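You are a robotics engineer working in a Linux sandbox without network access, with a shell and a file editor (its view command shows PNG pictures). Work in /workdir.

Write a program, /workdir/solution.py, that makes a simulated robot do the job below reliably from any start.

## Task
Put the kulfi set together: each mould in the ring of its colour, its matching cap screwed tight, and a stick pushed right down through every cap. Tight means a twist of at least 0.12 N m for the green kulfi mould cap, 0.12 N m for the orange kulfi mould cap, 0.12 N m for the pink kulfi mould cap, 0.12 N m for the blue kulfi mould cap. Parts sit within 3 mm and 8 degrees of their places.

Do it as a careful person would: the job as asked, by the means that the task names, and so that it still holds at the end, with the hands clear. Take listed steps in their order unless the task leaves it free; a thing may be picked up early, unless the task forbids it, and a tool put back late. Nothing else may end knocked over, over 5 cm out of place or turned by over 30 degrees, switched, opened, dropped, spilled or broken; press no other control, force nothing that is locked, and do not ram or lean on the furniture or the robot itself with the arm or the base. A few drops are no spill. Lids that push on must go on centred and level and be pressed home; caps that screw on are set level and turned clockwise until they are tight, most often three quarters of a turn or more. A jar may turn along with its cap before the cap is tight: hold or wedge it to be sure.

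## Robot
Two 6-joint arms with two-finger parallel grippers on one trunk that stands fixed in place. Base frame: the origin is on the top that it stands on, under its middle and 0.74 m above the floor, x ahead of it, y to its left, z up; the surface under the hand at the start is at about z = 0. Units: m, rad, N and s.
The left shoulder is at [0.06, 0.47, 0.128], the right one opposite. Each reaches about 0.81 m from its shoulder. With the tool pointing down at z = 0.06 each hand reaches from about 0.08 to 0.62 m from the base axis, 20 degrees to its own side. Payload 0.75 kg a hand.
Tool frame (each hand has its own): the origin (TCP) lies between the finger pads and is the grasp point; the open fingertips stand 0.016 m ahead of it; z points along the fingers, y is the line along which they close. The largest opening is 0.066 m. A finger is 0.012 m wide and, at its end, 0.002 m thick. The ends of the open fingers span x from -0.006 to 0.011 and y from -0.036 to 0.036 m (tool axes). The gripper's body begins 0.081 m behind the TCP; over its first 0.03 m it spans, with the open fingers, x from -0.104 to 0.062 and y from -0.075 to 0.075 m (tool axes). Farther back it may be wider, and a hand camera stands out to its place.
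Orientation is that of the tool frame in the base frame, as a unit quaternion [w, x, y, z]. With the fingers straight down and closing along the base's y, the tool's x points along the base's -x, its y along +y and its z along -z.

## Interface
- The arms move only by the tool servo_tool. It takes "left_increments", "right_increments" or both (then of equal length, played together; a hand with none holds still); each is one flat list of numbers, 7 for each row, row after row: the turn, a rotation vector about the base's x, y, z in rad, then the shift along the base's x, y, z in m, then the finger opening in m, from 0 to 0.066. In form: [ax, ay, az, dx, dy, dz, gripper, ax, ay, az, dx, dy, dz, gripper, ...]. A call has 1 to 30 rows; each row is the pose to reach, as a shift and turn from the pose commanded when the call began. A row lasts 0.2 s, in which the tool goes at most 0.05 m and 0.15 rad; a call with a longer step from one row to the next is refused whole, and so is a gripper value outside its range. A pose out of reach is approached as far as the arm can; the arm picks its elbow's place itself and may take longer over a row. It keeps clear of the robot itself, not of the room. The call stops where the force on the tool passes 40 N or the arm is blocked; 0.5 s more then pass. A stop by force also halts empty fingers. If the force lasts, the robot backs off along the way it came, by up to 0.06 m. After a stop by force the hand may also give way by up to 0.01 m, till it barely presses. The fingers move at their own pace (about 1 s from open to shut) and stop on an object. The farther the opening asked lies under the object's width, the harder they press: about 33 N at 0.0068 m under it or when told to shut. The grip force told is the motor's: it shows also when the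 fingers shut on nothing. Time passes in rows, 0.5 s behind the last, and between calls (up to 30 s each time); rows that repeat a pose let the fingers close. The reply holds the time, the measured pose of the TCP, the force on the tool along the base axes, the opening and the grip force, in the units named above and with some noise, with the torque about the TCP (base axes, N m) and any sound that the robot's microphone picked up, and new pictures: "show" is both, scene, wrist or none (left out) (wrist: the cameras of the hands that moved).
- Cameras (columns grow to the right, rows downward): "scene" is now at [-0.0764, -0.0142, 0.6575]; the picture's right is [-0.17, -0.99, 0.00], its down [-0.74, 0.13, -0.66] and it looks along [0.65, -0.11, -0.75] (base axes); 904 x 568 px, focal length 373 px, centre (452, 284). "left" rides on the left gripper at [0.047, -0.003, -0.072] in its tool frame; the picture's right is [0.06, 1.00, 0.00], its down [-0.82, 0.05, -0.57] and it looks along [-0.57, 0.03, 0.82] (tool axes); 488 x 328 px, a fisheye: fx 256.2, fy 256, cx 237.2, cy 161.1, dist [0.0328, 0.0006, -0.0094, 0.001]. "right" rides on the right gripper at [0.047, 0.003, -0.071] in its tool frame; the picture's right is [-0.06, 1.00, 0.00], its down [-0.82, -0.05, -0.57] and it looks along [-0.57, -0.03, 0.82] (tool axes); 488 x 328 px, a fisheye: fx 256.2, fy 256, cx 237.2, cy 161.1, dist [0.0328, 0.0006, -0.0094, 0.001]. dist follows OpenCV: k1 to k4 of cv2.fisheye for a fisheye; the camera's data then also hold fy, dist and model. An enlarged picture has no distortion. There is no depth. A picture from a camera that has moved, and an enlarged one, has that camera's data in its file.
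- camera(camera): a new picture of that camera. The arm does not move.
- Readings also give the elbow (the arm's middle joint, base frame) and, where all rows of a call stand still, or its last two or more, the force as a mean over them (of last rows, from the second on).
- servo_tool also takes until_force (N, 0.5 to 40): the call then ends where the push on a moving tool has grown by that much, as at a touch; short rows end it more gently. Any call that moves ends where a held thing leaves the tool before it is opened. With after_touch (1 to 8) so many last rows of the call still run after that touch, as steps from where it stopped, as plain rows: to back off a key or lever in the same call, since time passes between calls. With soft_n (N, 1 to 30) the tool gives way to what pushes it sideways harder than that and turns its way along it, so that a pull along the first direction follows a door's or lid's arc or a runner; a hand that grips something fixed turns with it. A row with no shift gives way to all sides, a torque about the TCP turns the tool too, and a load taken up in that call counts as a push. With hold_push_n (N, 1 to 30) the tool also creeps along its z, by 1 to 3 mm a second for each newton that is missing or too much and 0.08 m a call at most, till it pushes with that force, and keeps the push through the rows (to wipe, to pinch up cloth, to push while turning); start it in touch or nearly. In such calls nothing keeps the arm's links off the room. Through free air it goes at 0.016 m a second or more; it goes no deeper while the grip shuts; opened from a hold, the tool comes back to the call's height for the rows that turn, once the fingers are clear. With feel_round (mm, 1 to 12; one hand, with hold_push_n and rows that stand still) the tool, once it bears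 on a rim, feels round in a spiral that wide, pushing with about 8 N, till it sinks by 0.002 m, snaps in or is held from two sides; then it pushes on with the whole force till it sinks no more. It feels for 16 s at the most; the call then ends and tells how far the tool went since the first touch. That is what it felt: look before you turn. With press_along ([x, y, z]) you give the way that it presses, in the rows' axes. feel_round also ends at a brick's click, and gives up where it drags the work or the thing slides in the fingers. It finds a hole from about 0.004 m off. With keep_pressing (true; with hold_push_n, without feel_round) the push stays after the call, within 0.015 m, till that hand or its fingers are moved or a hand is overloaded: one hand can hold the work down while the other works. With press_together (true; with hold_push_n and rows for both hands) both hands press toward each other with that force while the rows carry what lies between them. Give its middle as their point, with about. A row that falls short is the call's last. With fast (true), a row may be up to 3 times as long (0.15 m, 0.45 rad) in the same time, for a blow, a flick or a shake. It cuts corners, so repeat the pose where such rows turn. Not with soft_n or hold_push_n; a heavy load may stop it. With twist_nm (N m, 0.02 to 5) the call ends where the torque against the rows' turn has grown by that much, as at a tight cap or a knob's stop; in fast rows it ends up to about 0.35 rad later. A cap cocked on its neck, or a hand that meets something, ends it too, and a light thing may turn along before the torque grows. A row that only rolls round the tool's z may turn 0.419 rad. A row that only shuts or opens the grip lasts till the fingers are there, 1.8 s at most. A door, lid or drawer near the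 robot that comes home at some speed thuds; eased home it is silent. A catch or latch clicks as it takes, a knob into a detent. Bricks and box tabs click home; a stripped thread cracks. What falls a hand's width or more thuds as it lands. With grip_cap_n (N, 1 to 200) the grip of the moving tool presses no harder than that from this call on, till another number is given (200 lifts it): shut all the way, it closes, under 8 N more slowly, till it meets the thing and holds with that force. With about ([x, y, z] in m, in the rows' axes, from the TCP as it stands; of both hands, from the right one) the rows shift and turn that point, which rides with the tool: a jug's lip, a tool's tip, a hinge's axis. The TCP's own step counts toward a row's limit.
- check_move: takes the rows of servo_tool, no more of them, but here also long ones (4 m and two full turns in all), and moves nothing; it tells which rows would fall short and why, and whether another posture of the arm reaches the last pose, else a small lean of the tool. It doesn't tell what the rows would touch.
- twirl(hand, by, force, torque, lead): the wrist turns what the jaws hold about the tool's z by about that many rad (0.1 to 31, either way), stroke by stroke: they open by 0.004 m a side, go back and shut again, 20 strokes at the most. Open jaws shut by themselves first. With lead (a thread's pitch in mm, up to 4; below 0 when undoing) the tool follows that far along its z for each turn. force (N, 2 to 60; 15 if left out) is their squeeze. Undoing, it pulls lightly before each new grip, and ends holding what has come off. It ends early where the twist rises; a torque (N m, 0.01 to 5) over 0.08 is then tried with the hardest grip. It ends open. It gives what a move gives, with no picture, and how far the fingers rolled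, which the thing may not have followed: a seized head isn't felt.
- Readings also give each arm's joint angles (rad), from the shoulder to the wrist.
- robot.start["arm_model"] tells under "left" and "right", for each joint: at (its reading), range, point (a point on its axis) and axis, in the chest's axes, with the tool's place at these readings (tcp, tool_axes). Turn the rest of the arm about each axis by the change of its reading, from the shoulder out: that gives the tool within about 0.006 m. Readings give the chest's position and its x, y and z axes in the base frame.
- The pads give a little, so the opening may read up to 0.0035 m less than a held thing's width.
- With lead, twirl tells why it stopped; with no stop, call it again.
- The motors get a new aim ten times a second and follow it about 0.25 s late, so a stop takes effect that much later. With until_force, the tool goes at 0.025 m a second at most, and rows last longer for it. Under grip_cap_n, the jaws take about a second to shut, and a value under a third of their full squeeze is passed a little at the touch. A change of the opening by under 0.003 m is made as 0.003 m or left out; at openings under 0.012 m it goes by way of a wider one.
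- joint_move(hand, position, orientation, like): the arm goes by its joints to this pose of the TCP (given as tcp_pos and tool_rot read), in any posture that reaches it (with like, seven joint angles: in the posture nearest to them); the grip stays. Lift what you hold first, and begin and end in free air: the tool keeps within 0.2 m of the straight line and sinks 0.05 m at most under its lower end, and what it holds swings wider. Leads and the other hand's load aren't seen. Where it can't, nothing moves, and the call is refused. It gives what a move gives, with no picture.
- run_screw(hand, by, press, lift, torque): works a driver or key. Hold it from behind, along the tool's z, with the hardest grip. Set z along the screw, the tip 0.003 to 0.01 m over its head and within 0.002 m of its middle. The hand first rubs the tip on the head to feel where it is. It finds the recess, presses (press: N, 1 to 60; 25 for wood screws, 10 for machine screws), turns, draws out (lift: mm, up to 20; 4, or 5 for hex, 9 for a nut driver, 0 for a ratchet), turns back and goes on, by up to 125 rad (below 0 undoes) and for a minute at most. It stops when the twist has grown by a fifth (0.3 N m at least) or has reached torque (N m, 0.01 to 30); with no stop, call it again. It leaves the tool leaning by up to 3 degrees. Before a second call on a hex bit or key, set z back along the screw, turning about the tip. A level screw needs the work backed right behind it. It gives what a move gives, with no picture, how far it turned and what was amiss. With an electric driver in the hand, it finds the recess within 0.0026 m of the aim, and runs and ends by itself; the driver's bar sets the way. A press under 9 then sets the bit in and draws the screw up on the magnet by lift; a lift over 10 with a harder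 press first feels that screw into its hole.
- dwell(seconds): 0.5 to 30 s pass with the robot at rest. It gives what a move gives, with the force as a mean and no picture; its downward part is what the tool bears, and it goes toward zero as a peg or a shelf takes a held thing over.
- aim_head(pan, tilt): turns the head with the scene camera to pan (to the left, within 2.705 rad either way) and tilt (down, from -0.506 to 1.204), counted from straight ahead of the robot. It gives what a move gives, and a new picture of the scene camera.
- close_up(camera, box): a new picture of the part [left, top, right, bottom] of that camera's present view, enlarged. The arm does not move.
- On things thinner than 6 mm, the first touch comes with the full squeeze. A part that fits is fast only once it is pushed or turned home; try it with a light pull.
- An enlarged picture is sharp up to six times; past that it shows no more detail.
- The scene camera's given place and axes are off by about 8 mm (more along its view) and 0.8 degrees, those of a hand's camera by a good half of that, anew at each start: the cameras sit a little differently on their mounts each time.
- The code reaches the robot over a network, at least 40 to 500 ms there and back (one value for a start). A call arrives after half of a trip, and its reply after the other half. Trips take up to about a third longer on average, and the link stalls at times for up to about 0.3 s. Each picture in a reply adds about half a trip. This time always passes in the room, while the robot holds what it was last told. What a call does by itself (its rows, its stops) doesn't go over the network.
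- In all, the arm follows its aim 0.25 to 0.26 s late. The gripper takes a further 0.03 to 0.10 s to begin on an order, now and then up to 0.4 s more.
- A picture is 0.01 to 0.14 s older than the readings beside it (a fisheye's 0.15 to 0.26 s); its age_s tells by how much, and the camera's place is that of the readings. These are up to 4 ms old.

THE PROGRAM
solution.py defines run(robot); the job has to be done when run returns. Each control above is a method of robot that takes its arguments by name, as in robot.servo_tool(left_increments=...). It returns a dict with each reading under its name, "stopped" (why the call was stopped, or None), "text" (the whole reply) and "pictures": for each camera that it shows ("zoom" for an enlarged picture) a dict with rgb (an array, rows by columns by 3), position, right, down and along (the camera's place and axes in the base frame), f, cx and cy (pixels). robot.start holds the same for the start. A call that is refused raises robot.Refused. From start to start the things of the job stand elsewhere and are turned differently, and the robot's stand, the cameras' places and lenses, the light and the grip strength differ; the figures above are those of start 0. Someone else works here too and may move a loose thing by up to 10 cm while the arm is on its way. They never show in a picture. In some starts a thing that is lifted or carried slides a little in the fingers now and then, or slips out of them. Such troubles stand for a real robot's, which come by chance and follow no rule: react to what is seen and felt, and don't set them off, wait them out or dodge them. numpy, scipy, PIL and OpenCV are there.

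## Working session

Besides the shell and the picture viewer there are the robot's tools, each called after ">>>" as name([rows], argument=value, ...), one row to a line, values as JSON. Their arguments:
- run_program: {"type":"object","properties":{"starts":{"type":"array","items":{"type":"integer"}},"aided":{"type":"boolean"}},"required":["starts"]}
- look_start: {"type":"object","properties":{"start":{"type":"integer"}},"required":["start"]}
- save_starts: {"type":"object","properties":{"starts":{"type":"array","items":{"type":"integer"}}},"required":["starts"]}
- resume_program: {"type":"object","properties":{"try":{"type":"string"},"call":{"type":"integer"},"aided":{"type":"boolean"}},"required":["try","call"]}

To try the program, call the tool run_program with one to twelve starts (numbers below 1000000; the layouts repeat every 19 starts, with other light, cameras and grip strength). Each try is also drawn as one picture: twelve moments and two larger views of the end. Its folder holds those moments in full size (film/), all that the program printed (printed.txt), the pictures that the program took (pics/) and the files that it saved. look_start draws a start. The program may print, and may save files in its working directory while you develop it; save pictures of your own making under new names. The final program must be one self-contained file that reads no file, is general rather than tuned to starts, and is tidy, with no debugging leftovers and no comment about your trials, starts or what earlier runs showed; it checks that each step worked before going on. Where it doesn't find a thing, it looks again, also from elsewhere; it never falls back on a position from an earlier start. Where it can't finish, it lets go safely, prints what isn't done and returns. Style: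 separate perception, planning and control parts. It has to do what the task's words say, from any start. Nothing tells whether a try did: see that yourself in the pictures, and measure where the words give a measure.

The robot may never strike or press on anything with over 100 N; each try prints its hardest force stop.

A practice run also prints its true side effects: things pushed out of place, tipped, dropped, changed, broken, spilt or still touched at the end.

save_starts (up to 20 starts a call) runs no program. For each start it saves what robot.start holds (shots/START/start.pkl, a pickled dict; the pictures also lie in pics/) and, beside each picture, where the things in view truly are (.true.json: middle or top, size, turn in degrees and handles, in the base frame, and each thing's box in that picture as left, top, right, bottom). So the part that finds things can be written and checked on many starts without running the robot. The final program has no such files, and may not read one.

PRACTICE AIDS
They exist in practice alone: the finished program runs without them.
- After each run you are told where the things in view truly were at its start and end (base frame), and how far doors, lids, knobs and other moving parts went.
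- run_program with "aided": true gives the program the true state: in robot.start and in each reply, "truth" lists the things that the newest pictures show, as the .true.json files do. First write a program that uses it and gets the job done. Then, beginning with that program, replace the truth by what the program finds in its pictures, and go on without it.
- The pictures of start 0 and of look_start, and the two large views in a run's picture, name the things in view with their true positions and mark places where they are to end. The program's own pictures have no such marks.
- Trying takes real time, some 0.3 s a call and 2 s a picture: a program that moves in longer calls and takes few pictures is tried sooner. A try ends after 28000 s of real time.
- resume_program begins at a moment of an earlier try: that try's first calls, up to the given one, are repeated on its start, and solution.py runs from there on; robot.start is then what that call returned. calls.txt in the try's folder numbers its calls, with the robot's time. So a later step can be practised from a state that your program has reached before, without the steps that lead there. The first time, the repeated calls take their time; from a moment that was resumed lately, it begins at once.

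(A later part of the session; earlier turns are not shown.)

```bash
sub('src/10_geometry.py','from collections import namedtuple','from collections import Counter, namedtuple')
sub('src/10_geometry.py','STAND_TOP, STAND_GYRATION, RING_PITCH, STICK_TOP = 0.068, 0.11, 0.08, 0.151','STAND_TOP, STAND_GYRATION, RING_PITCH, RING_SLACK, STICK_TOP = 0.068, 0.11, 0.08, 0.012, 0.151')
p='src/50_plans.py'
sub(p,'''# The fingers' opening before the grasp and on the part, how far off the hand first looks at
# it, and how far above its home it has to be to pass into it.
Handling = namedtuple("Handling", "opening width standoff entry")
HANDLING = {"mould": Handling(OPEN, 0.043, 0.095, 0.07), "cap": Handling(OPEN, 0.051, 0.07, 0.02),
            "stick": Handling(0.026, 0.005, 0.055, 0.12)}''','''# The fingers' opening before the grasp and on the part, their squeeze, how far off the hand
# first looks at the part, and how far above its home it has to be to pass into it.
Handling = namedtuple("Handling", "opening width force standoff entry")
HANDLING = {"mould": Handling(OPEN, 0.043, 18, 0.095, 0.07), "cap": Handling(OPEN, 0.051, 18, 0.07, 0.02),
            "stick": Handling(0.026, 0.005, 40, 0.055, 0.125)}''')
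sub(p,'def plan_drag(arms, world, origin):','def plan_drag(arms, world):')
sub(p,'The stand stays close to its `origin` and clear of the other things.','The stand stays close to where it was found and clear of the other things.')
sub(p,'''    around, best = world''','''    if excess(world.stand) < 0.004:
        return None
    around, best = world''')
sub(p,'moved = origin.step_to(stand)','moved = world.origin.step_to(stand)')
k='src/40_kinematics.py'
sub(k,'self.stand = self.leaflet = self.block = None','self.stand = self.origin = self.leaflet = self.block = None')
sub(k,'''        """Note where the stand is now; what is fitted in it has gone along."""
''','''        """Note where the stand is now; what is fitted in it has gone along."""
        if not self.origin or length(pose.p - self.stand.p) > 0.05:
            self.origin = pose
''')
sub(k,'''    def strike(self, kind, colour):
        """Note that a part is not in the set after all, and so neither is what goes on top of it."""
        for later in KINDS[KINDS.index(kind):]:
            self.fitted.pop((later, colour), None)
            self.done.discard((later, colour))
''','''    def add(self, thing):
        """Note a loose part, unless it is known already. If it was thought to be in the set, it isn't."""
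        alike = [other for other in self.loose if other.serves(thing.kind, thing.colour)]
        places = [place for place, other in self.fitted.items() if other.serves(thing.kind, thing.colour)]
        if any(thing.kind != "stick" or length(other.middle - thing.middle) < 0.02 for other in alike):
            return
        if len(alike) + len(places) == (len(COLOURS) if thing.kind == "stick" else 1):
            doubted = [colour for kind, colour in places if (kind, colour) not in self.done]
            if not doubted:
                return
            for kind in KINDS[KINDS.index(thing.kind):]:
                self.fitted.pop((kind, doubted[0]), None)
                self.done.discard((kind, doubted[0]))
        self.loose.append(thing)
''')
sub('src/70_job.py','len(world.loose) + len(world.fitted) + len(loads) >=','len(world.loose) + len(world.done) + len(loads) >=')
f='src/30_find.py'
sub(f,'''def find_opening(view, guess, radius):
    """The middle of a level, round opening near a guess (a lit rim round a hollow), or None."""
    steps = np.linspace(-0.004, 0.004, 41)''','''def find_opening(view, guess, radius, within=0.004):
    """The middle of a level, round opening near a guess (a lit rim round a hollow), or None."""
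    steps = np.arange(-within, within, 0.0002)''')
c='src/60_control.py'
sub(c,'''        self.lenses["scene"] = self.call("aim_head", pan=pan, tilt=tilt)["pictures"]["scene"]
''','''        if (pan, tilt) != self.head:
            self.head, self.lenses["scene"] = (pan, tilt), self.call("aim_head", pan=pan, tilt=tilt)["pictures"]["scene"]
''')
sub(c,'self.scene_mount = Pose()','self.scene_mount, self.head = Pose(), None')
E
cat > dev/f2.py <<'E'
exec(open('/workdir/dev/w.py').read())
for s in map(int,sys.argv[1:]):
    w=world_of(s); t0=time.time(); out=[]
    o=w.origin=w.stand
    for _ in range(3):
        dr=plan_drag(ARMS,w)
        if not dr: break
        st=w.stand; step=dr[1]/10
        for i in range(10):
            lever=st.R@ring_offset(dr[0]); spin=np.cross(lever,step)/(STAND_GYRATION**2+lever@lever); st=st.nudged(np.r_[step-np.cross(spin,lever),spin])
        w.move_stand(st); out.append(f'drag {dr[0]} {dr[1][:2].round(3)} moved {o.step_to(st)[[0,1,5]].round(3)}')
    out.append(str([round(min(a.kinematics.distance(w.ring(c)) for a in ARMS),3) for c in COLOURS]))
    for kind in ('mould','cap','stick'):
        for c in COLOURS:
            if kind=='stick':
                ps=[(plan_pick(ARMS,w,t,c),t) for t in w.loose if t.kind=='stick']; ps=[x for x in ps if x[0]]
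                if not ps: out.append('STICKFAIL'); continue
                p,t=min(ps,key=lambda x:x[0].cost)
            else:
                t=next(x for x in w.loose if x.kind==kind and x.colour==c); p=plan_pick(ARMS,w,t,c) if os.environ.get('ALL') else None
                if not os.environ.get('ALL'): w.loose.remove(t); t.pose=w.home(kind,c); w.fitted[kind,c]=t; continue
            d=f'{c[0]}{kind[0]}:'
            if not p:
                for a in sorted(ARMS,key=lambda a:a.kinematics.distance(t.middle)):
                    r=plan_relay(ARMS,a,w,t,[l for _,l in grasps(a.kinematics,w,t)],c)
                    if r: break
                if not r: out.append(d+'FAIL'); continue
                t.pose=r[1]; d+=f'relay{a.name[0]}{lean(r[0])}({t.pose.p[0]:.2f},{t.pose.p[1]:.2f})'; p=plan_pick(ARMS,w,t,c)
            d+=f'{p.arm.name[0].upper()}{lean(p.load)}'
            if not held_from_top(p.load):
                o=ARMS[1-ARMS.index(p.arm)]; l=plan_taking(o.kinematics,w,t,c)[1]; h=plan_handover(p.arm.kinematics,o.kinematics,w,p.load,l)
                d+=f'>{lean(l)}'+('' if h else 'NOHAND')
            out.append(d+f'[{p.cost:.1f}]'); w.loose.remove(t); t.pose=w.home(kind,c); w.fitted[kind,c]=t
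    print(s,*out,round(time.time()-t0),flush=True)
E
(python dev/f2.py 0 1 2 3 4 5 6 7 8 9 > v/o1.txt &  python dev/f2.py 10 11 12 13 14 15 16 17 18 > v/o2.txt; wait); cat v/o1.txt v/o2.txt
```

```text
0 [0.408, 0.475, 0.537, 0.472] gs:R0[0.3] os:R0[0.6] STICKFAIL bs:L0[0.6] 7
1 [0.417, 0.495, 0.504, 0.455] gs:R0[0.2] os:R10[1.2] ps:L10[1.3] bs:L10[1.9] 6
2 [0.493, 0.55, 0.511, 0.445] gs:L10[1.4] STICKFAIL ps:R10[1.3] bs:R0[0.2] 7
3 [0.5, 0.558, 0.504, 0.438] gs:L10[1.4] STICKFAIL ps:R10[1.3] bs:R0[0.3] 6
4 [0.52, 0.543, 0.498, 0.462] gs:L10[1.8] STICKFAIL ps:R10[1.4] bs:R0[0.5] 7
5 [0.426, 0.487, 0.495, 0.421] gs:L0[0.4] os:L10[1.4] ps:R10[1.3] bs:R10[1.2] 4
6 drag orange [-0.028 -0.023] moved [-0.026 -0.024 -0.044] [0.322, 0.397, 0.474, 0.552] gs:R0[0.4] os:R0[0.4] ps:R0[0.6] STICKFAIL 6
7 [0.499, 0.539, 0.473, 0.412] gs:L10[1.3] STICKFAIL ps:R0[0.7] bs:R0[0.5] 6
8 drag green [-0.059  0.01 ] moved [-0.027  0.004  0.271] [0.552, 0.55, 0.488, 0.432] STICKFAIL STICKFAIL ps:R10[1.3] bs:R0[0.3] 9
9 [0.553, 0.49, 0.422, 0.359] STICKFAIL os:R10[1.4] ps:R0[0.3] bs:R0[0.4] 5
10 [0.524, 0.456, 0.39, 0.331] gs:L10[2.2] os:R0[0.3] ps:R0[0.3] bs:R0[0.0] 6
11 [0.551, 0.497, 0.427, 0.362] STICKFAIL os:R10[1.3] ps:R0[0.4] bs:R0[0.4] 8
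12 [0.398, 0.47, 0.47, 0.398] gs:L0[0.4] os:L0[1.0] ps:R0[1.0] bs:R0[0.1] 8
13 [0.484, 0.523, 0.469, 0.425] gs:L10[1.3] os:R10[2.0] ps:R0[0.5] bs:R0[0.0] 6
14 drag green [-0.013  0.015] moved [-0.005  0.014  0.065] [0.554, 0.527, 0.462, 0.403] STICKFAIL os:R-10[3.6] ps:R0[0.4] bs:R0[0.4] 7
15 [0.502, 0.481, 0.413, 0.35] gs:L10[2.5] os:R0[1.1] ps:R0[0.4] bs:R0[0.0] 5
16 [0.508, 0.549, 0.482, 0.419] gs:L10[1.4] STICKFAIL ps:R0[1.1] bs:R0[0.3] 6
17 [0.528, 0.559, 0.488, 0.42] STICKFAIL STICKFAIL ps:R10[1.4] bs:R0[0.3] 6
18 [0.468, 0.498, 0.426, 0.356] gs:L0[0.6] os:R10[1.3] ps:R0[0.3] bs:R0[0.0] 6
```

```bash
cd /workdir && ls -la . src dev && cat mk.sh && wc -l src/*.py && cat src/00* src/10*
```

```text
.:
total 136
drwxr-xr-x 11 agent agent  4096 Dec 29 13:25 .
drwxr-xr-x 22 root  root   4096 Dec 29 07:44 ..
drwxr-xr-x  2 agent agent  4096 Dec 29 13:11 __pycache__
drwxr-xr-x  2 agent agent  4096 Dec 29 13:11 dev
-rwxr-xr-x  1 agent agent   158 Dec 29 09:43 mk.sh
-rw-r--r--  1 agent agent   623 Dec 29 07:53 mont.py
drwxr-xr-x  2 agent agent  4096 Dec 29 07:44 pics
drwxr-xr-x 29 agent agent  4096 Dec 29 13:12 runs
drwxr-xr-x 21 agent agent  4096 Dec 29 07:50 shots
-rw-r--r--  1 agent agent 78606 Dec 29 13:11 solution.py
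drwxr-xr-x  2 agent agent  4096 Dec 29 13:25 src
drwxr-xr-x  2 agent agent  4096 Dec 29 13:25 src_bak_ctx4
drwxr-xr-x  3 agent agent  4096 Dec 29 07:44 start0
drwxr-xr-x  2 agent agent  4096 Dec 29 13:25 v

dev:
total 1004
drwxr-xr-x  2 agent agent   4096 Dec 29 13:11 .
drwxr-xr-x 11 agent agent   4096 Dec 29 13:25 ..
-rw-r--r--  1 agent agent    774 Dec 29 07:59 a1.py
-rw-r--r--  1 agent agent    905 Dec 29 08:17 a2.py
-rw-r--r--  1 agent agent   1797 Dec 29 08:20 a3.py
-rw-r--r--  1 agent agent   2816 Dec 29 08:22 a4.py
-rw-r--r--  1 agent agent   1296 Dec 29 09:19 b1.py
-rw-r--r--  1 agent agent   1472 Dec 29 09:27 c1.py
-rw-r--r--  1 agent agent   2418 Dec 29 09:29 c2.py
-rw-r--r--  1 agent agent    309 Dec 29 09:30 c3.py
-rw-r--r--  1 agent agent   2876 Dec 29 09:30 c4.py
-rw-r--r--  1 agent agent   1386 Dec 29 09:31 c5.py
-rw-r--r--  1 agent agent   1575 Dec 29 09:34 c6.py
-rw-r--r--  1 agent agent   1943 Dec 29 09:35 c7.py
-rw-r--r--  1 agent agent 844786 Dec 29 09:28 cal.pkl
-rw-r--r--  1 agent agent    646 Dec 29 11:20 cx.py
-rw-r--r--  1 agent agent   1690 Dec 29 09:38 d1.py
-rw-r--r--  1 agent agent   1005 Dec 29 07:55 e1.py
-rw-r--r--  1 agent agent   1537 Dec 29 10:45 e10.py
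-rw-r--r--  1 agent agent    859 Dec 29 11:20 e11.py
-rw-r--r--  1 agent agent   1239 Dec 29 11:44 e12.py
-rw-r--r--  1 agent agent   1344 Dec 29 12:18 e13.py
-rw-r--r--  1 agent agent   1661 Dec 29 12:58 e14.py
-rw-r--r--  1 agent agent    824 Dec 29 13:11 e15.py
-rw-r--r--  1 agent agent   1730 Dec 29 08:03 e2.py
-rw-r--r--  1 agent agent   1345 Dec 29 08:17 e3.py
-rw-r--r--  1 agent agent   1930 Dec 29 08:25 e4.py
-rw-r--r--  1 agent agent   1487 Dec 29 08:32 e5.py
-rw-r--r--  1 agent agent   1391 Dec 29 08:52 e6.py
-rw-r--r--  1 agent agent   1652 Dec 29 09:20 e7.py
-rw-r--r--  1 agent agent   2263 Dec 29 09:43 e8.py
-rw-r--r--  1 agent agent    418 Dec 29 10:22 e9.py
-rw-r--r--  1 agent agent    999 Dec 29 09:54 f1.py
-rw-r--r--  1 agent agent   2130 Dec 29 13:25 f2.py
-rw-r--r--  1 agent agent    772 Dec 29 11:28 f3.py
-rw-r--r--  1 agent agent   1002 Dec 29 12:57 g1.py
-rw-r--r--  1 agent agent    620 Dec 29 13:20 g2.py
-rw-r--r--  1 agent agent   1056 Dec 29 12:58 g3.py
-rw-r--r--  1 agent agent   4046 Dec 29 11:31 hook.py
-rw-r--r--  1 agent agent   1158 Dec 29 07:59 kin.py
-rw-r--r--  1 agent agent   2208 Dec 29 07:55 lib0.py
-rw-r--r--  1 agent agent   3841 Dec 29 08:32 lib1.py
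-rw-r--r--  1 agent agent   1814 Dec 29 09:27 util.py
-rw-r--r--  1 agent agent   2903 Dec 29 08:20 vis0.py
-rw-r--r--  1 agent agent   1142 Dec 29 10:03 w.py

src:
total 116
drwxr-xr-x  2 agent agent  4096 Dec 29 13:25 .
drwxr-xr-x 11 agent agent  4096 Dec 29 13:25 ..
-rw-r--r--  1 agent agent  5383 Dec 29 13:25 10_geometry.py
-rw-r--r--  1 agent agent 10954 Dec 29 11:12 20_view.py
-rw-r--r--  1 agent agent 14210 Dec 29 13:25 30_find.py
-rw-r--r--  1 agent agent  2083 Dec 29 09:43 35_calibrate.py
-rw-r--r--  1 agent agent 10373 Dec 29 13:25 40_kinematics.py
-rw-r--r--  1 agent agent 13483 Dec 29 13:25 50_plans.py
-rw-r--r--  1 agent agent 10483 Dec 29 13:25 60_control.py
-rw-r--r--  1 agent agent 22903 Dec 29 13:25 70_job.py
-rw-r--r--  1 agent agent   415 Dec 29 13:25 90_run.py
#!/bin/bash
# usage: mk.sh [dev files...]  -> solution.py
cd /workdir; cat src/*.py "$@" > solution.py; python -m py_compile solution.py && wc -l solution.py
  153 src/10_geometry.py
  220 src/20_view.py
  265 src/30_find.py
   41 src/35_calibrate.py
  232 src/40_kinematics.py
  262 src/50_plans.py
  217 src/60_control.py
  523 src/70_job.py
   14 src/90_run.py
 1927 total
import copy
import itertools
import math
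from collections import Counter, namedtuple

import cv2
import numpy as np
from scipy.ndimage import map_coordinates
from scipy.optimize import least_squares
from scipy.spatial.transform import Rotation

# ======================================================================================
# Geometry and the measures of the set (metres, radians, newtons)
# ======================================================================================

X, Y, UP = np.eye(3)
LEVEL = X + Y
KINDS, COLOURS = ("mould", "cap", "stick"), ("green", "orange", "pink", "blue")
HUES = {"green": 112, "orange": 25, "pink": 333, "blue": 218, "wood": 36}


def turn(vector):
    return Rotation.from_rotvec(vector).as_matrix()


def turn_vector(matrix):
    return Rotation.from_matrix(matrix).as_rotvec()


def unit(v):
    return v / (np.linalg.norm(v, axis=-1, keepdims=True) + 1e-12)


def length(v):
    return float(np.linalg.norm(v))


def angle(a, b):
    return math.acos(np.clip(unit(a) @ unit(b), -1, 1))


def swing(a, b):
    """The shortest turn that takes direction a to direction b."""
    normal = np.cross(unit(a), unit(b))
    if length(normal) < 1e-6:
        normal = np.cross(a, Y if abs(unit(a)[1]) < 0.9 else X)
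    return turn(unit(normal) * angle(a, b))


class Pose:
    """A place p and an orientation R."""

    def __init__(self, p=(0, 0, 0), R=np.eye(3)):
        self.p, self.R = np.array(p, float), np.array(R, float)

    def __matmul__(self, other):
        if isinstance(other, Pose):
            return Pose(self.p + self.R @ other.p, self.R @ other.R)
        return np.asarray(other) @ self.R.T + self.p

    def __add__(self, shift):
        return Pose(self.p + shift, self.R)

    @property
    def axis(self):
        return self.R[:, 2]

    def inverse(self):
        return Pose(-self.R.T @ self.p, self.R.T)

    def nudged(self, step):
        """Shifted by step[:3] and turned about its own origin by step[3:]."""
        return Pose(self.p + step[:3], turn(step[3:]) @ self.R)

    def step_to(self, other):
        return np.r_[other.p - self.p, turn_vector(other.R @ self.R.T)]


def yawed(yaw, pitch=0.0, roll=0.0):
    """A turn about z, then about the new y, then about the new z."""
    (a, b), (c, d), (e, f) = ((math.cos(t), math.sin(t)) for t in (yaw, pitch, roll))
    return np.array([[a * c * e - b * f, -a * c * f - b * e, a * d],
                     [b * c * e + a * f, a * e - b * c * f, b * d],
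                     [-d * e, d * f, c]])


def along(point, axis):
    """The pose at a point whose z lies along the axis and whose y is level."""
    return Pose(point, yawed(math.atan2(axis[1], axis[0]), angle(axis, UP)))


# A solid of revolution is a list of cone pieces (radius, height, radius, height) along its z.
# Each part's origin is at its lower end, and its z points up, as it sits in the finished set.
MOULD = [(0.0098, 0, 0.0189, 0.058), (0.0235, 0.058, 0.0235, 0.0608), (0.0213, 0.0608, 0.0213, 0.0917),
         (0.0219, 0.0917, 0.0219, 0.102)]
CAP = [(0.0257, 0, 0.0257, 0.0135), (0.0257, 0.0135, 0.025, 0.0142), (0.0071, 0.0142, 0.0071, 0.0205)]
STICK_LENGTH = 0.145
STICK, STICK_HANDLE = [(0.003, 0, 0.003, STICK_LENGTH)], [(0.003, 0.112, 0.003, STICK_LENGTH)]
SOLIDS = {"mould": MOULD, "cap": CAP, "stick": STICK}
BULK = {"mould": 0.059, "cap": 0.008, "stick": 0.0725}
HOME_HEIGHT = {"mould": 0.010, "cap": 0.101, "stick": 0.013}
CAP_THREAD, CAP_TOP, BOSS_TOP, BOSS_HOLE, MOUTH, MOUTH_HOLE = 0.006, 0.0142, 0.0205, 0.005, 0.102, 0.0203
RING, RING_HOLE = [(0.0325, 0, 0.0325, 0)], [(0.0247, 0, 0.0247, 0)]
STAND_TOP, STAND_GYRATION, RING_PITCH, RING_SLACK, STICK_TOP = 0.068, 0.11, 0.08, 0.012, 0.151
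LEAFLET_WIDTH, LEAFLET_HEIGHT, LEAFLET_FOOT = 0.42, 0.265, 0.0965
TABLE = np.array([[-0.1, -0.66], [0.75, 0.62]])


def ring_offset(colour):
    return X * RING_PITCH * (COLOURS.index(colour) - 1.5)


def resting_poses(kind):
    """The ways in which a part can rest on the table, the usual one first."""
    if kind == "cap":
        return [Pose(), Pose(UP * 0.0205, yawed(0, math.pi))]
    height, slope = {"mould": (0.0235, 0.1), "stick": (0.003, 0)}[kind]
    lying = [Pose(UP * height, yawed(yaw, math.pi / 2 - slope)) @ Pose(-UP * BULK[kind])
             for yaw in np.arange(12) * math.pi / 6]
    return lying if kind == "stick" else [Pose(UP * 0.102, yawed(0, math.pi))] + lying


def on_table(points):
    return np.all((points[..., :2] > TABLE[0]) & (points[..., :2] < TABLE[1]), axis=-1)


class Setback(Exception):
    """A step did not go as planned; the message says what was seen or felt."""


class Thing:
    """A mould, a cap or a stick."""

    def __init__(self, kind, colour, pose, solid=None):
        self.kind, self.colour, self.pose, self.solid = kind, colour, pose, solid or SOLIDS[kind]

    def __str__(self):
        return self.kind if self.kind == "stick" else f"{self.colour} {self.kind}"

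    @property
    def middle(self):
        return self.pose @ (UP * BULK[self.kind])

    @property
    def lying(self):
        return abs(self.pose.axis[2]) < 0.6

    def at(self, pose):
        return Thing(self.kind, self.colour, pose, self.solid)

    def serves(self, kind, colour):
        """Whether this is such a part for the ring of that colour; any stick will do."""
        return self.kind == kind and self.colour in (colour, "wood")cat: 'src/00*': No such file or directory
```

```bash
cd /workdir && cat src/20* src/30*
```

```text
# ======================================================================================
# Perception: cameras, outlines and model fits
# ======================================================================================


def squared_up(axes):
    u, _, vt = np.linalg.svd(np.array(axes).T)
    return u @ vt


def stated_pose(picture):
    return Pose(picture["position"], squared_up([picture["right"], picture["down"], picture["along"]]))


class View:
    """A white-balanced picture together with the model of the camera that took it."""

    def __init__(self, picture, pose, cast=1.0):
        self.pose = pose
        self.rgb = cv2.GaussianBlur((picture["rgb"] / 255.0 / cast).astype(np.float32), (0, 0), 0.7)
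        self.hsv = cv2.cvtColor(self.rgb, cv2.COLOR_RGB2HSV)
        self.size = np.array(self.rgb.shape[1::-1])
        self.focal = np.array([picture["f"], picture.get("fy", picture["f"])])
        self.centre = np.array([picture["cx"], picture["cy"]]) - 0.5
        self.fisheye = np.array(picture["dist"]) if picture.get("model") == "fisheye" else None
        self._edges = {}

    def _bend(self, t):
        return t * (1 + sum(k * t ** (2 * i + 2) for i, k in enumerate(self.fisheye)))

    def project(self, points):
        c = self.pose.inverse() @ points
        if self.fisheye is None:
            flat = c[..., :2] / np.maximum(c[..., 2:], 1e-3)
        else:
            off_axis = np.arctan2(np.linalg.norm(c[..., :2], axis=-1, keepdims=True), c[..., 2:])
            flat = unit(c[..., :2]) * self._bend(np.minimum(off_axis, 1.5))
        return flat * self.focal + self.centre

    def rays(self, pixels):
        flat = (np.asarray(pixels, float) - self.centre) / self.focal
        if self.fisheye is None:
            rays = np.concatenate([flat, np.ones_like(flat[..., :1])], -1)
        else:
            t = radius = np.linalg.norm(flat, axis=-1, keepdims=True)
            for _ in range(6):
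                t = t - (self._bend(t) - radius)
            rays = np.concatenate([unit(flat) * np.sin(t), np.cos(t)], -1)
        return unit(rays) @ self.pose.R.T

    def on_level(self, pixels, z):
        """Where the rays through these pixels meet the level z (far away if they don't)."""
        rays = self.rays(pixels)
        return self.pose.p + rays * (z - self.pose.p[2]) / np.minimum(rays[..., 2:], -1e-3)

    def shows(self, points, margin=0):
        pixels = self.project(points)
        return np.all((pixels >= margin) & (pixels <= self.size - 1 - margin), axis=-1)

    def box_around(self, points):
        """The part of the picture to enlarge so as to see these points."""
        pixels = np.clip(self.project(points), 0, self.size)
        shape = self.size if self.fisheye is None else np.full(2, self.size[1])
        size = shape * np.clip(((np.ptp(pixels, axis=0) + 12) / shape).max(), 0.2, 1)
        corner = np.clip((pixels.min(0) + pixels.max(0) - size) / 2, 0, self.size - size)
        return [int(v) for v in (*corner, *(corner + size))]

    def mask(self, colour):
        hue, saturation, value = np.moveaxis(self.hsv, -1, 0)
        off = np.abs((hue - HUES[colour] + 180) % 360 - 180)
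        spread, least, most = {"green": (35, 0.25, 1), "orange": (16, 0.56, 1), "pink": (20, 0.27, 1),
                               "blue": (20, 0.33, 1), "wood": (9, 0.24, 0.6)}[colour]
        chosen = (off < spread) & (saturation > least) & (saturation <= most) & (saturation * value > 0.07)
        return cv2.morphologyEx(chosen.astype(np.uint8), cv2.MORPH_OPEN, np.ones((2, 2), np.uint8))

    def edges(self, colour):
        """Rays through the borders of a colour's patches, and the outward normals there."""
        if colour not in self._edges:
            self._edges[colour] = self._find_edges(colour)
        return self._edges[colour]

    def _find_edges(self, colour):
        pixels, normals = [np.zeros((0, 2))], [np.zeros((0, 2))]
        for contour in cv2.findContours(self.mask(colour), cv2.RETR_LIST, cv2.CHAIN_APPROX_NONE)[0]:
            line = contour[:, 0].astype(float)
            if len(line) >= 16:
                tangent = unit(np.roll(line, -3, 0) - np.roll(line, 3, 0))
                pixels.append(line)
                normals.append(tangent[:, ::-1] * [-1, 1])
        pixels, normals = np.concatenate(pixels), np.concatenate(normals)
        inside = np.all((pixels > 3) & (pixels < self.size - 4), axis=1)
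        pixels, normals = pixels[inside][:30000], normals[inside][:30000]
        if len(pixels):
            pixels = self._sharpen(colour, pixels, normals)
        rays = self.rays(pixels)
        return rays, unit(self.rays(pixels + normals) - rays)

    def _sharpen(self, colour, pixels, normals):
        """Move edge pixels to where the colour's strength falls fastest."""
        pure = cv2.cvtColor(np.float32([[[HUES[colour], 1, 1]]]), cv2.COLOR_HSV2RGB)[0, 0]
        strength = self.rgb @ (pure - pure.mean())
        steps = np.arange(-3, 4.5, 0.5)
        probes = (pixels[:, None] + normals[:, None] * steps[:, None]).astype(np.float32)
        profile = cv2.remap(strength, probes[..., 0], probes[..., 1], cv2.INTER_LINEAR)
        fall = np.maximum(-np.diff(profile, axis=1), 0)
        weight = np.maximum(fall - 0.5 * fall.max(1, keepdims=True), 0) + 1e-9
        return pixels + normals * (weight @ (steps[1:] - 0.25) / weight.sum(1))[:, None]

    def silhouette(self, solid, pose):
        picture = np.zeros(self.size[::-1], np.uint8)
        for piece in solid:
            pixels = np.clip(self.project(pose @ rim_points([piece])), -2000, 3000)
            cv2.fillConvexPoly(picture, cv2.convexHull(np.int32(pixels * 8)), 1, shift=3)
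        return picture


def rim_points(solid, count=24):
    a = np.linspace(0, 2 * math.pi, count, endpoint=False)
    circle = np.stack([np.cos(a), np.sin(a), 0 * a], -1)
    return np.concatenate([circle * r + UP * h for r, h in np.reshape(solid, (-1, 2))])


def outline_gap(eye, rays, solid, pose):
    """How far rays pass outside a solid's outline, with the outline's normal and point there."""
    axis, index = pose.axis, np.arange(len(rays))
    cos = rays @ axis
    upward = unit(axis - cos[:, None] * rays + 1e-9)
    sideways = np.cross(rays, upward)
    sideways *= np.where(sideways @ (eye - pose.p) < 0, -1, 1)[:, None]
    u, v, sin, cos = (a[:, None] for a in (sideways @ (eye - pose.p), upward @ (eye - pose.p), upward @ axis, cos))
    gaps, normals, points = [], [], []
    for r0, h0, r1, h1 in solid:
        bearing = np.zeros(len(rays))
        for span in math.pi / 2 / 6.0 ** np.arange(4):
            tried = bearing[:, None] + span * np.linspace(-1, 1, 13)
            nu, nv = np.cos(tried), np.sin(tried)
            width = np.hypot(nu, cos * nv)
            gap = u * nu + v * nv - np.maximum(h0 * sin * nv + r0 * width, h1 * sin * nv + r1 * width)
            bearing = tried[index, gap.argmax(1)]
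        normal = sideways * np.cos(bearing)[:, None] + upward * np.sin(bearing)[:, None]
        radial, tangent = unit(normal - np.outer(normal @ axis, axis)), np.cross(rays, normal)
        first, edge = pose.p + h0 * axis + r0 * radial, (h1 - h0) * axis + (r1 - r0) * radial
        share = ((eye - first) * tangent).sum(1) / ((edge * tangent).sum(1) + 1e-12)
        gaps.append(gap.max(1))
        normals.append(normal)
        points.append(first + np.clip(share, 0, 1)[:, None] * edge)
    nearest = np.argmin(gaps, 0)
    return tuple(np.array(a)[nearest, index] for a in (gaps, normals, points))


class Part:
    """A solid of one colour within a rigid model; a hole has the colour outside it."""

    def __init__(self, colour, solid, place=Pose(), hole=False):
        self.colour, self.solid, self.place, self.sign = colour, solid, place, -1 if hole else 1

    def misfit(self, view, rays, outward, pose):
        gap, normal, point = outline_gap(view.pose.p, rays, self.solid, pose @ self.place)
        facing = self.sign * (normal * outward).sum(1) > 0.6
        return np.where(facing, gap, 1.0), normal, point


class Fit:
    """Fits a rigid model of coloured parts to the colour edges in one or more views.

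    `loose` gives the spread of the guess in shift and turn along `axes`; `gate` how far from
    the guessed outline an edge may lie. `support` is the matched length of outline.
    """

    def __init__(self, views, parts, guess, loose, gate, axes=np.eye(3)):
        self.pose, self.support, self.information = guess, 0.0, np.zeros((6, 6))
        sets = [s for view in views for part in parts for s in self._nearby(view, part, gate)]
        if not sets:
            return
        fine = max(0.0003, min(pixel for *_, pixel, _ in sets))
        both = np.kron(np.eye(2), axes)
        prior = both / np.square(loose) @ both.T
        for scale in np.r_[np.geomspace(max(gate, fine), fine, 9), fine, fine, fine]:
            information, pull, self.support = np.zeros((6, 6)), np.zeros(6), 0.0
            for view, part, rays, outward, pixel, stride in sets:
                gap, normal, point = part.misfit(view, rays, outward, self.pose)
                width = 2 * max(scale, pixel)
                weight = np.maximum(1 - (gap / width) ** 2, 0) ** 2
                self.support += (np.abs(gap) < width / 2).sum() * pixel * stride
                slope = np.c_[normal, np.cross(point - self.pose.p, normal)]
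                weighted = slope.T * weight * min(1.0, pixel * stride / 0.002) / (width / 4) ** 2
                information += weighted @ slope
                pull += weighted @ gap
            step = np.linalg.solve(information + prior, pull + prior @ self.pose.step_to(guess))
            self.pose, self.information = self.pose.nudged(step), information

    def _nearby(self, view, part, gate):
        rays, outward = view.edges(part.colour)
        rims = self.pose @ part.place @ rim_points(part.solid, 4)
        middle = rims.mean(0)
        miss = np.linalg.norm(np.cross(rays, middle - view.pose.p), axis=1)
        near = np.flatnonzero(miss < np.linalg.norm(rims - middle, axis=1).max() + 2 * gate)
        stride = 1 + len(near) // 400
        near = near[::stride]
        if len(near) > 5:
            yield view, part, rays[near], outward[near], length(middle - view.pose.p) / view.focal[0], stride


def spread(shift, height, tilt, spin=1e-3):
    return np.array([shift, shift, height, tilt, tilt, spin])


def stand_parts(origin=0.0):
    places = {colour: Pose(ring_offset(colour) - origin) for colour in COLOURS}
    return [Part(c, solid, places[c], solid is RING_HOLE) for c in COLOURS for solid in (RING, RING_HOLE)]


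def colour_cast(picture):
    """The tint that a camera gives to the grey of the table and the white of the stand."""
    pixels = picture["rgb"][::3, ::3].reshape(-1, 3) + 1.0
    level = pixels.mean(1)
    pixels = pixels[(level > 0.6 * np.median(level)) & (pixels.max(1) < 245)]
    return np.median(pixels / pixels.mean(1, keepdims=True), 0)


# ======================================================================================
# Perception: finding the things
# ======================================================================================


def sample(view, image, points, order=0):
    """The picture's values at these points of the room (nan outside it)."""
    return map_coordinates(image, np.moveaxis(view.project(points), -1, 0)[::-1], float, order, cval=np.nan)


def level_grid(xs, ys):
    return np.stack(np.meshgrid(xs, ys, [0.0]), -1).reshape(-1, 1, 3)


def patches(view, mask, level, least, most):
    """The connected patches over the table whose area (m^2, at that level) is in range."""
    count, labels, stats, middles = cv2.connectedComponentsWithStats(mask)
    for i in range(1, count):
        point = view.on_level(middles[i], level)
        area = stats[i, cv2.CC_STAT_AREA] * (length(point - view.pose.p) / view.focal[0]) ** 2
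        if least < area < most and on_table(point):
            yield middles[i], labels == i


def find_stand(view):
    """The middle of the stand's top, with x along its rings, or None."""
    masks = {c: view.mask(c) for c in COLOURS}
    spots = [(c, view.on_level(middle, STAND_TOP)) for c in COLOURS
             for middle, _ in patches(view, masks[c], STAND_TOP, 4e-4, 8e-3)]
    paint, margin = rim_points([(0.0286, 0, 0.0286, 0)], 12), rim_points([(0.039, 0, 0.039, 0)], 12)
    ranked = []
    for (c0, p0), (c1, p1) in itertools.combinations(spots, 2):
        pitch = ring_offset(c1)[0] - ring_offset(c0)[0]
        if c0 != c1 and abs(length(p1 - p0) - pitch) < 0.02:
            R = yawed(math.atan2(p1[1] - p0[1], p1[0] - p0[0]))
            guess = Pose((p0 + p1 - R @ (ring_offset(c0) + ring_offset(c1))) / 2, R)
            score = sum(np.nansum(sample(view, masks[c], guess @ (paint + ring_offset(c))))
                        - np.nansum(sample(view, masks[c], guess @ (margin + ring_offset(c)))) for c in COLOURS)
            ranked.append((score, guess))
    ranked.sort(key=lambda entry: -entry[0])
    fits = [Fit([view], stand_parts(), guess, spread(0.02, 0.004, 0.01, 0.1), 0.015) for _, guess in ranked[:3]]
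    best = max(fits, key=lambda fit: fit.support, default=None)
    return best.pose if best and best.support > 0.3 else None


def hidden(view, colour):
    """Where the robot or a thing of another colour is in the way."""
    dark = view.hsv[..., 2] < 0.45 * np.median(view.hsv[::8, ::8, 2])
    return (dark | (view.hsv[..., 1] > 0.3)) & (view.mask(colour) == 0)


def likeness(view, thing, patch):
    """How well a thing's silhouette matches a patch; what other things hide counts for little."""
    silhouette = view.silhouette(thing.solid, thing.pose) > 0
    missing = silhouette & ~patch
    excused = 0.6 * np.count_nonzero(missing & hidden(view, thing.colour))
    return np.count_nonzero(patch & silhouette) / (np.count_nonzero(patch | silhouette) - excused)


def refit(views, thing, loose, gate, pivot=None, axes=np.eye(3)):
    """The thing as it is seen near where it is expected, and the length of outline matched."""
    pivot = Pose(UP * (BULK[thing.kind] if pivot is None else pivot))
    fit = Fit(views, [Part(thing.colour, thing.solid, pivot.inverse())], thing.pose @ pivot, loose, gate, axes)
    return thing.at(fit.pose @ pivot.inverse()), fit.support


def confirm(views, thing, loose, gate, pivot=None, axes=np.eye(3)):
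    """The pose in which a thing is seen near where it is expected, or None if it isn't there."""
    seen, support = refit(views, thing, loose, gate, pivot, axes)
    view = views[0]
    silhouette = view.silhouette(seen.solid, seen.pose) > 0
    shown = np.count_nonzero(silhouette & (view.mask(thing.colour) > 0))
    visible = np.count_nonzero(silhouette & ~hidden(view, thing.colour))
    return seen.pose if support > 0.025 and shown > 0.7 * visible else None


def confirm_ring(view, stand, colour):
    """How far from its expected place a ring of the stand is seen, or None if it isn't there."""
    guess = stand @ Pose(ring_offset(colour))
    fit = Fit([view], stand_parts(ring_offset(colour)), guess, spread(0.01, 0.002, 1e-4, 0.01), 0.008)
    paint = fit.pose @ rim_points([(0.0286, 0, 0.0286, 0)], 24)
    shown, covered = (np.nansum(sample(view, image, paint)) for image in (view.mask(colour), hidden(view, colour) * 1))
    return fit.pose.p - guess.p if fit.support > 0.07 and shown > 0.8 * (view.shows(paint).sum() - covered) else None


def find_opening(view, guess, radius, within=0.004):
    """The middle of a level, round opening near a guess (a lit rim round a hollow), or None."""
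    steps = np.arange(-within, within, 0.0002)
    middles, circle = guess + level_grid(steps, steps), rim_points([(1, 0, 1, 0)])[:24]
    brightness, scores = view.rgb.mean(2), []
    for size in radius + np.array([-0.0004, 0, 0.0004]):
        rim, hollow = (sample(view, brightness, middles + circle * (size + way * 0.0007), 1) for way in (1, -1))
        scores.append(np.nansum(np.tanh(2 * (rim - hollow) / (rim + hollow + 0.02)), axis=1) / len(circle))
    scores = np.max(scores, 0)
    return middles[scores.argmax(), 0] if scores.max() > 0.15 else None


def find_stick_ends(view, stick):
    """The pose of a held stick from where its two ends are seen, or None.

    The hand's camera looks almost along the stick, so its sides alone say little about its tip.
    """
    eye, radius, span = view.pose.p, STICK[0][0], STICK_LENGTH
    first = unit(stick.pose.p - eye)
    second = unit(stick.pose.axis - (stick.pose.axis @ first) * first)
    reach = angle(first, stick.pose @ (UP * span) - eye)
    angles = np.arange(-0.12, reach + 0.25, 0.0005)
    rays = np.outer(np.cos(angles), first) + np.outer(np.sin(angles), second)
    colours = np.stack([sample(view, view.rgb[..., k], eye + rays, 1) for k in range(3)], -1) + 0.004
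    tints = colours / colours.sum(1, keepdims=True)
    off = np.linalg.norm(tints - np.nanmedian(tints[(angles > 0.15 * reach) & (angles < 0.6 * reach)], 0), axis=1)
    evidence = np.cumsum(np.nan_to_num(np.maximum(0.095 - off, -0.05), nan=-0.05))
    last = np.argmax(evidence - np.minimum.accumulate(evidence))
    ends = []
    for index, inward, guess in ((evidence[:last + 1].argmin(), 1, 0), (last, -1, span)):
        sight = stick.pose @ (UP * guess) - eye
        bearing = angles[index] + inward * radius * abs(unit(sight) @ stick.pose.axis) / length(sight)
        ends.append(first * math.cos(bearing) + second * math.sin(bearing))
    across = np.cross(np.cross(first, second), stick.pose.axis)
    top = ends[1] * ((stick.pose.p - eye) @ across) / (ends[1] @ across)
    aside = length(np.cross(top, ends[0]))
    tip = ends[0] * (top @ ends[0] + math.sqrt(max(span ** 2 - aside ** 2, 0)))
    pose = Pose(eye + tip, swing(stick.pose.axis, top - tip) @ stick.pose.R)
    return pose if length(pose.p - stick.pose.p) < 0.025 else None


def resting_spread(thing):
    """How a thing that rests on the table may differ from a guess."""
    if thing.lying:
        return spread(0.015, 0.001, 0.04, 0.3)
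    return spread(0.003 if thing.kind == "stick" else 0.015, 0.001, 0.004)


def unexplained(view, colour, known):
    """The mask of a colour, less the silhouettes of the known things."""
    mask = view.mask(colour)
    for thing in known:
        if thing.colour == colour:
            mask = mask & (1 - cv2.dilate(view.silhouette(thing.solid, thing.pose), np.ones((5, 5), np.uint8)))
    return mask


def find_loose(view, colour, known):
    """The mould and the cap of a colour, if they rest on the table."""
    found = {}
    for middle, patch in patches(view, unexplained(view, colour, known), 0.02, 6e-4, 8e-3):
        readings = []
        for kind in ("mould", "cap"):
            rests = [Thing(kind, colour, pose) for pose in resting_poses(kind)]
            usual, *others = [r.at(r.pose + (view.on_level(middle, r.middle[2]) - r.middle)) for r in rests]
            for guess in [usual] + sorted(others, key=lambda other: -likeness(view, other, patch))[:2]:
                thing = refit([view], guess, resting_spread(guess), 0.012)[0]
                readings.append((likeness(view, thing, patch) - 0.04 * (guess is not usual), thing))
        score, thing = max(readings, key=lambda entry: entry[0])
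        if score > max(0.62, found.get(thing.kind, (0,))[0]):
            found[thing.kind] = score, thing
    return [thing for _, thing in found.values()]


def long_axis(points):
    """The pose of the smallest rectangle round points on the table, x along it, and its sides."""
    corners = cv2.boxPoints(cv2.minAreaRect(np.float32(points[:, :2])))
    short, long = sorted(np.diff(corners[:3], axis=0), key=length)
    return Pose([*corners.mean(0), 0], yawed(math.atan2(long[1], long[0]))), length(long), length(short)


def find_block(view):
    """The middle of the footprint of the brown block that holds the sticks, or None."""
    hue, saturation, _ = np.moveaxis(view.hsv, -1, 0)
    brown = ((np.abs(hue - 22) < 9) & (saturation > 0.33) & (saturation < 0.66)).astype(np.uint8)
    brown = cv2.morphologyEx(brown, cv2.MORPH_OPEN, np.ones((3, 3), np.uint8))
    brown = cv2.morphologyEx(brown, cv2.MORPH_CLOSE, np.ones((7, 7), np.uint8))
    for middle, patch in sorted(patches(view, brown, 0.02, 0.003, 0.02), key=lambda entry: -entry[1].sum()):
        filled = cv2.fillConvexPoly(0 * brown, cv2.convexHull(cv2.findNonZero(patch.astype(np.uint8))), 1)
        steps = np.arange(-0.11, 0.11, 0.002)
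        feet = view.on_level(middle, 0.02) * LEVEL + level_grid(steps, steps)
        feet = feet[np.all(sample(view, filled, feet + np.outer([0.002, 0.034], UP)) == 1, axis=1), 0]
        if len(feet) > 500:
            return long_axis(feet)[0]
    return None


def find_standing_sticks(view, block):
    """The sticks that stand in the block."""
    wood = cv2.dilate(view.mask("wood"), np.ones((3, 3), np.uint8))
    feet = block @ level_grid(np.arange(-0.08, 0.08, 0.002), np.arange(-0.024, 0.025, 0.002))

    def share(heights):
        return np.nan_to_num(sample(view, wood, feet + np.outer(heights, UP))).mean(1)

    score = share(np.linspace(0.04, 0.147, 24)) + 0.5 * share(np.linspace(0.135, 0.149, 6))
    score -= 0.7 * share(np.linspace(0.155, 0.17, 6)) + 0.2 * share(np.linspace(0.015, 0.03, 6))
    sticks = []
    while score.max() > 0.95 and len(sticks) < len(COLOURS):
        foot = feet[score.argmax(), 0]
        guess = Pose(foot + UP * (STICK_TOP - STICK_LENGTH))
        fit = Fit([view], [Part("wood", STICK)], guess, spread(0.005, 0.0005, 0.02), 0.004)
        sticks.append(Thing("stick", "wood", fit.pose))
        sight = unit((foot - view.pose.p) * LEVEL)
        score[np.abs(np.cross(sight, feet[:, 0] - foot)[:, 2]) < 0.012] = 0
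    return sticks


def find_lying_sticks(view, known):
    """The sticks that lie on the table."""
    sticks = []
    for _, patch in patches(view, unexplained(view, "wood", known), 0.003, 2.5e-4, 2e-3):
        place, long, short = long_axis(view.on_level(np.argwhere(patch)[:, ::-1], 0.003))
        if 0.6 * STICK_LENGTH < long < 1.15 * STICK_LENGTH and short < 0.014:
            sticks.append(Thing("stick", "wood", place @ resting_poses("stick")[0]))
    return sticks


def behind_leaflet(leaflet, eye, point):
    """Whether the leaflet is in the line of sight, so that what seems to be there is a drawing."""
    x, y, z = np.abs(leaflet.inverse() @ np.linspace(point, eye, 200)).T
    return np.any((y < LEAFLET_WIDTH / 2) & (x / LEAFLET_FOOT + z / LEAFLET_HEIGHT < 1))


def find_misfit(view, thing):
    """How far from its pose a part of the set is seen: shift and tilt, or None if it isn't there."""
    shown = Thing(thing.kind, thing.colour, thing.pose, STICK_HANDLE if thing.kind == "stick" else None)
    seen = confirm([view], shown, spread(0.0015, 0.005, 0.04), 0.008, {"stick": 0.11}.get(thing.kind))
    return seen and (thing.at(seen).middle - thing.middle, angle(seen.axis, UP))


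def find_leaflet(view, stand):
    """The middle of the leaflet's footprint, with x pointing away from its reader."""
    light = cv2.blur(view.rgb.min(2), (3, 3))
    corners = stand @ (np.array(list(itertools.product((-0.18, 0.18), (-0.06, 0.06), (-STAND_TOP, 0)))))
    cv2.fillConvexPoly(light, cv2.convexHull(np.int32(view.project(corners))), float("nan"))
    slope = np.array([LEAFLET_FOOT, 0, LEAFLET_HEIGHT])
    foot = np.outer(np.linspace(-0.48, 0.48, 20) * LEAFLET_WIDTH, Y) - X * LEAFLET_FOOT
    side = np.outer(np.linspace(0.03, 0.8, 10), slope) - X * LEAFLET_FOOT
    inner, outer = ([foot + slope * 0.03 * s] + [side + Y * k * (LEAFLET_WIDTH / 2 - 0.008 * s) for k in (-1, 1)]
                    for s in (1, -1))
    grid = level_grid(np.arange(0.3, 0.8, 0.008), np.arange(-0.4, 0.4, 0.008))
    best = (-np.inf, None)
    for yaw in np.radians(np.arange(-30, 31, 3)):
        inside, outside = (sample(view, light, grid + np.concatenate(p) @ yawed(yaw).T) for p in (inner, outer))
        score = np.nansum(np.clip((inside - outside) / (inside + outside + 1e-6), -0.2, 0.2), axis=1)
        if score.max() > best[0]:
            best = score.max(), Pose(grid[score.argmax(), 0], yawed(yaw))
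    return best[1] if best[0] > 2.5 else None


def find_fingertips(views):
    """Pixels of the outer corners of the two open fingertips, from views of one hand's camera.

    The fingers are what stays dark while the background changes.
    """
    value = cv2.resize(np.max([v.hsv[..., 2] for v in views], 0), None, fx=4, fy=4, interpolation=cv2.INTER_CUBIC)
    height, width = value.shape
    corners = []
    for side, left in ((-1, 0), (1, width // 2)):
        half = value[:, left:left + width // 2]
        dark, light = np.percentile(half[height // 6:2 * height // 3], [12, 50])
        _, labels, stats, _ = cv2.connectedComponentsWithStats((half < dark + 0.4 * (light - dark)).astype(np.uint8))
        rows, columns = np.nonzero(labels == 1 + stats[1:, cv2.CC_STAT_AREA].argmax())
        forward = -side * 0.5 * columns - 0.87 * rows
        tip = forward > forward.max() - 2
        corners.append((np.array([columns[tip].mean() + left, rows[tip].mean()]) + 0.5) / 4 - 0.5)
    return np.array(corners)
```

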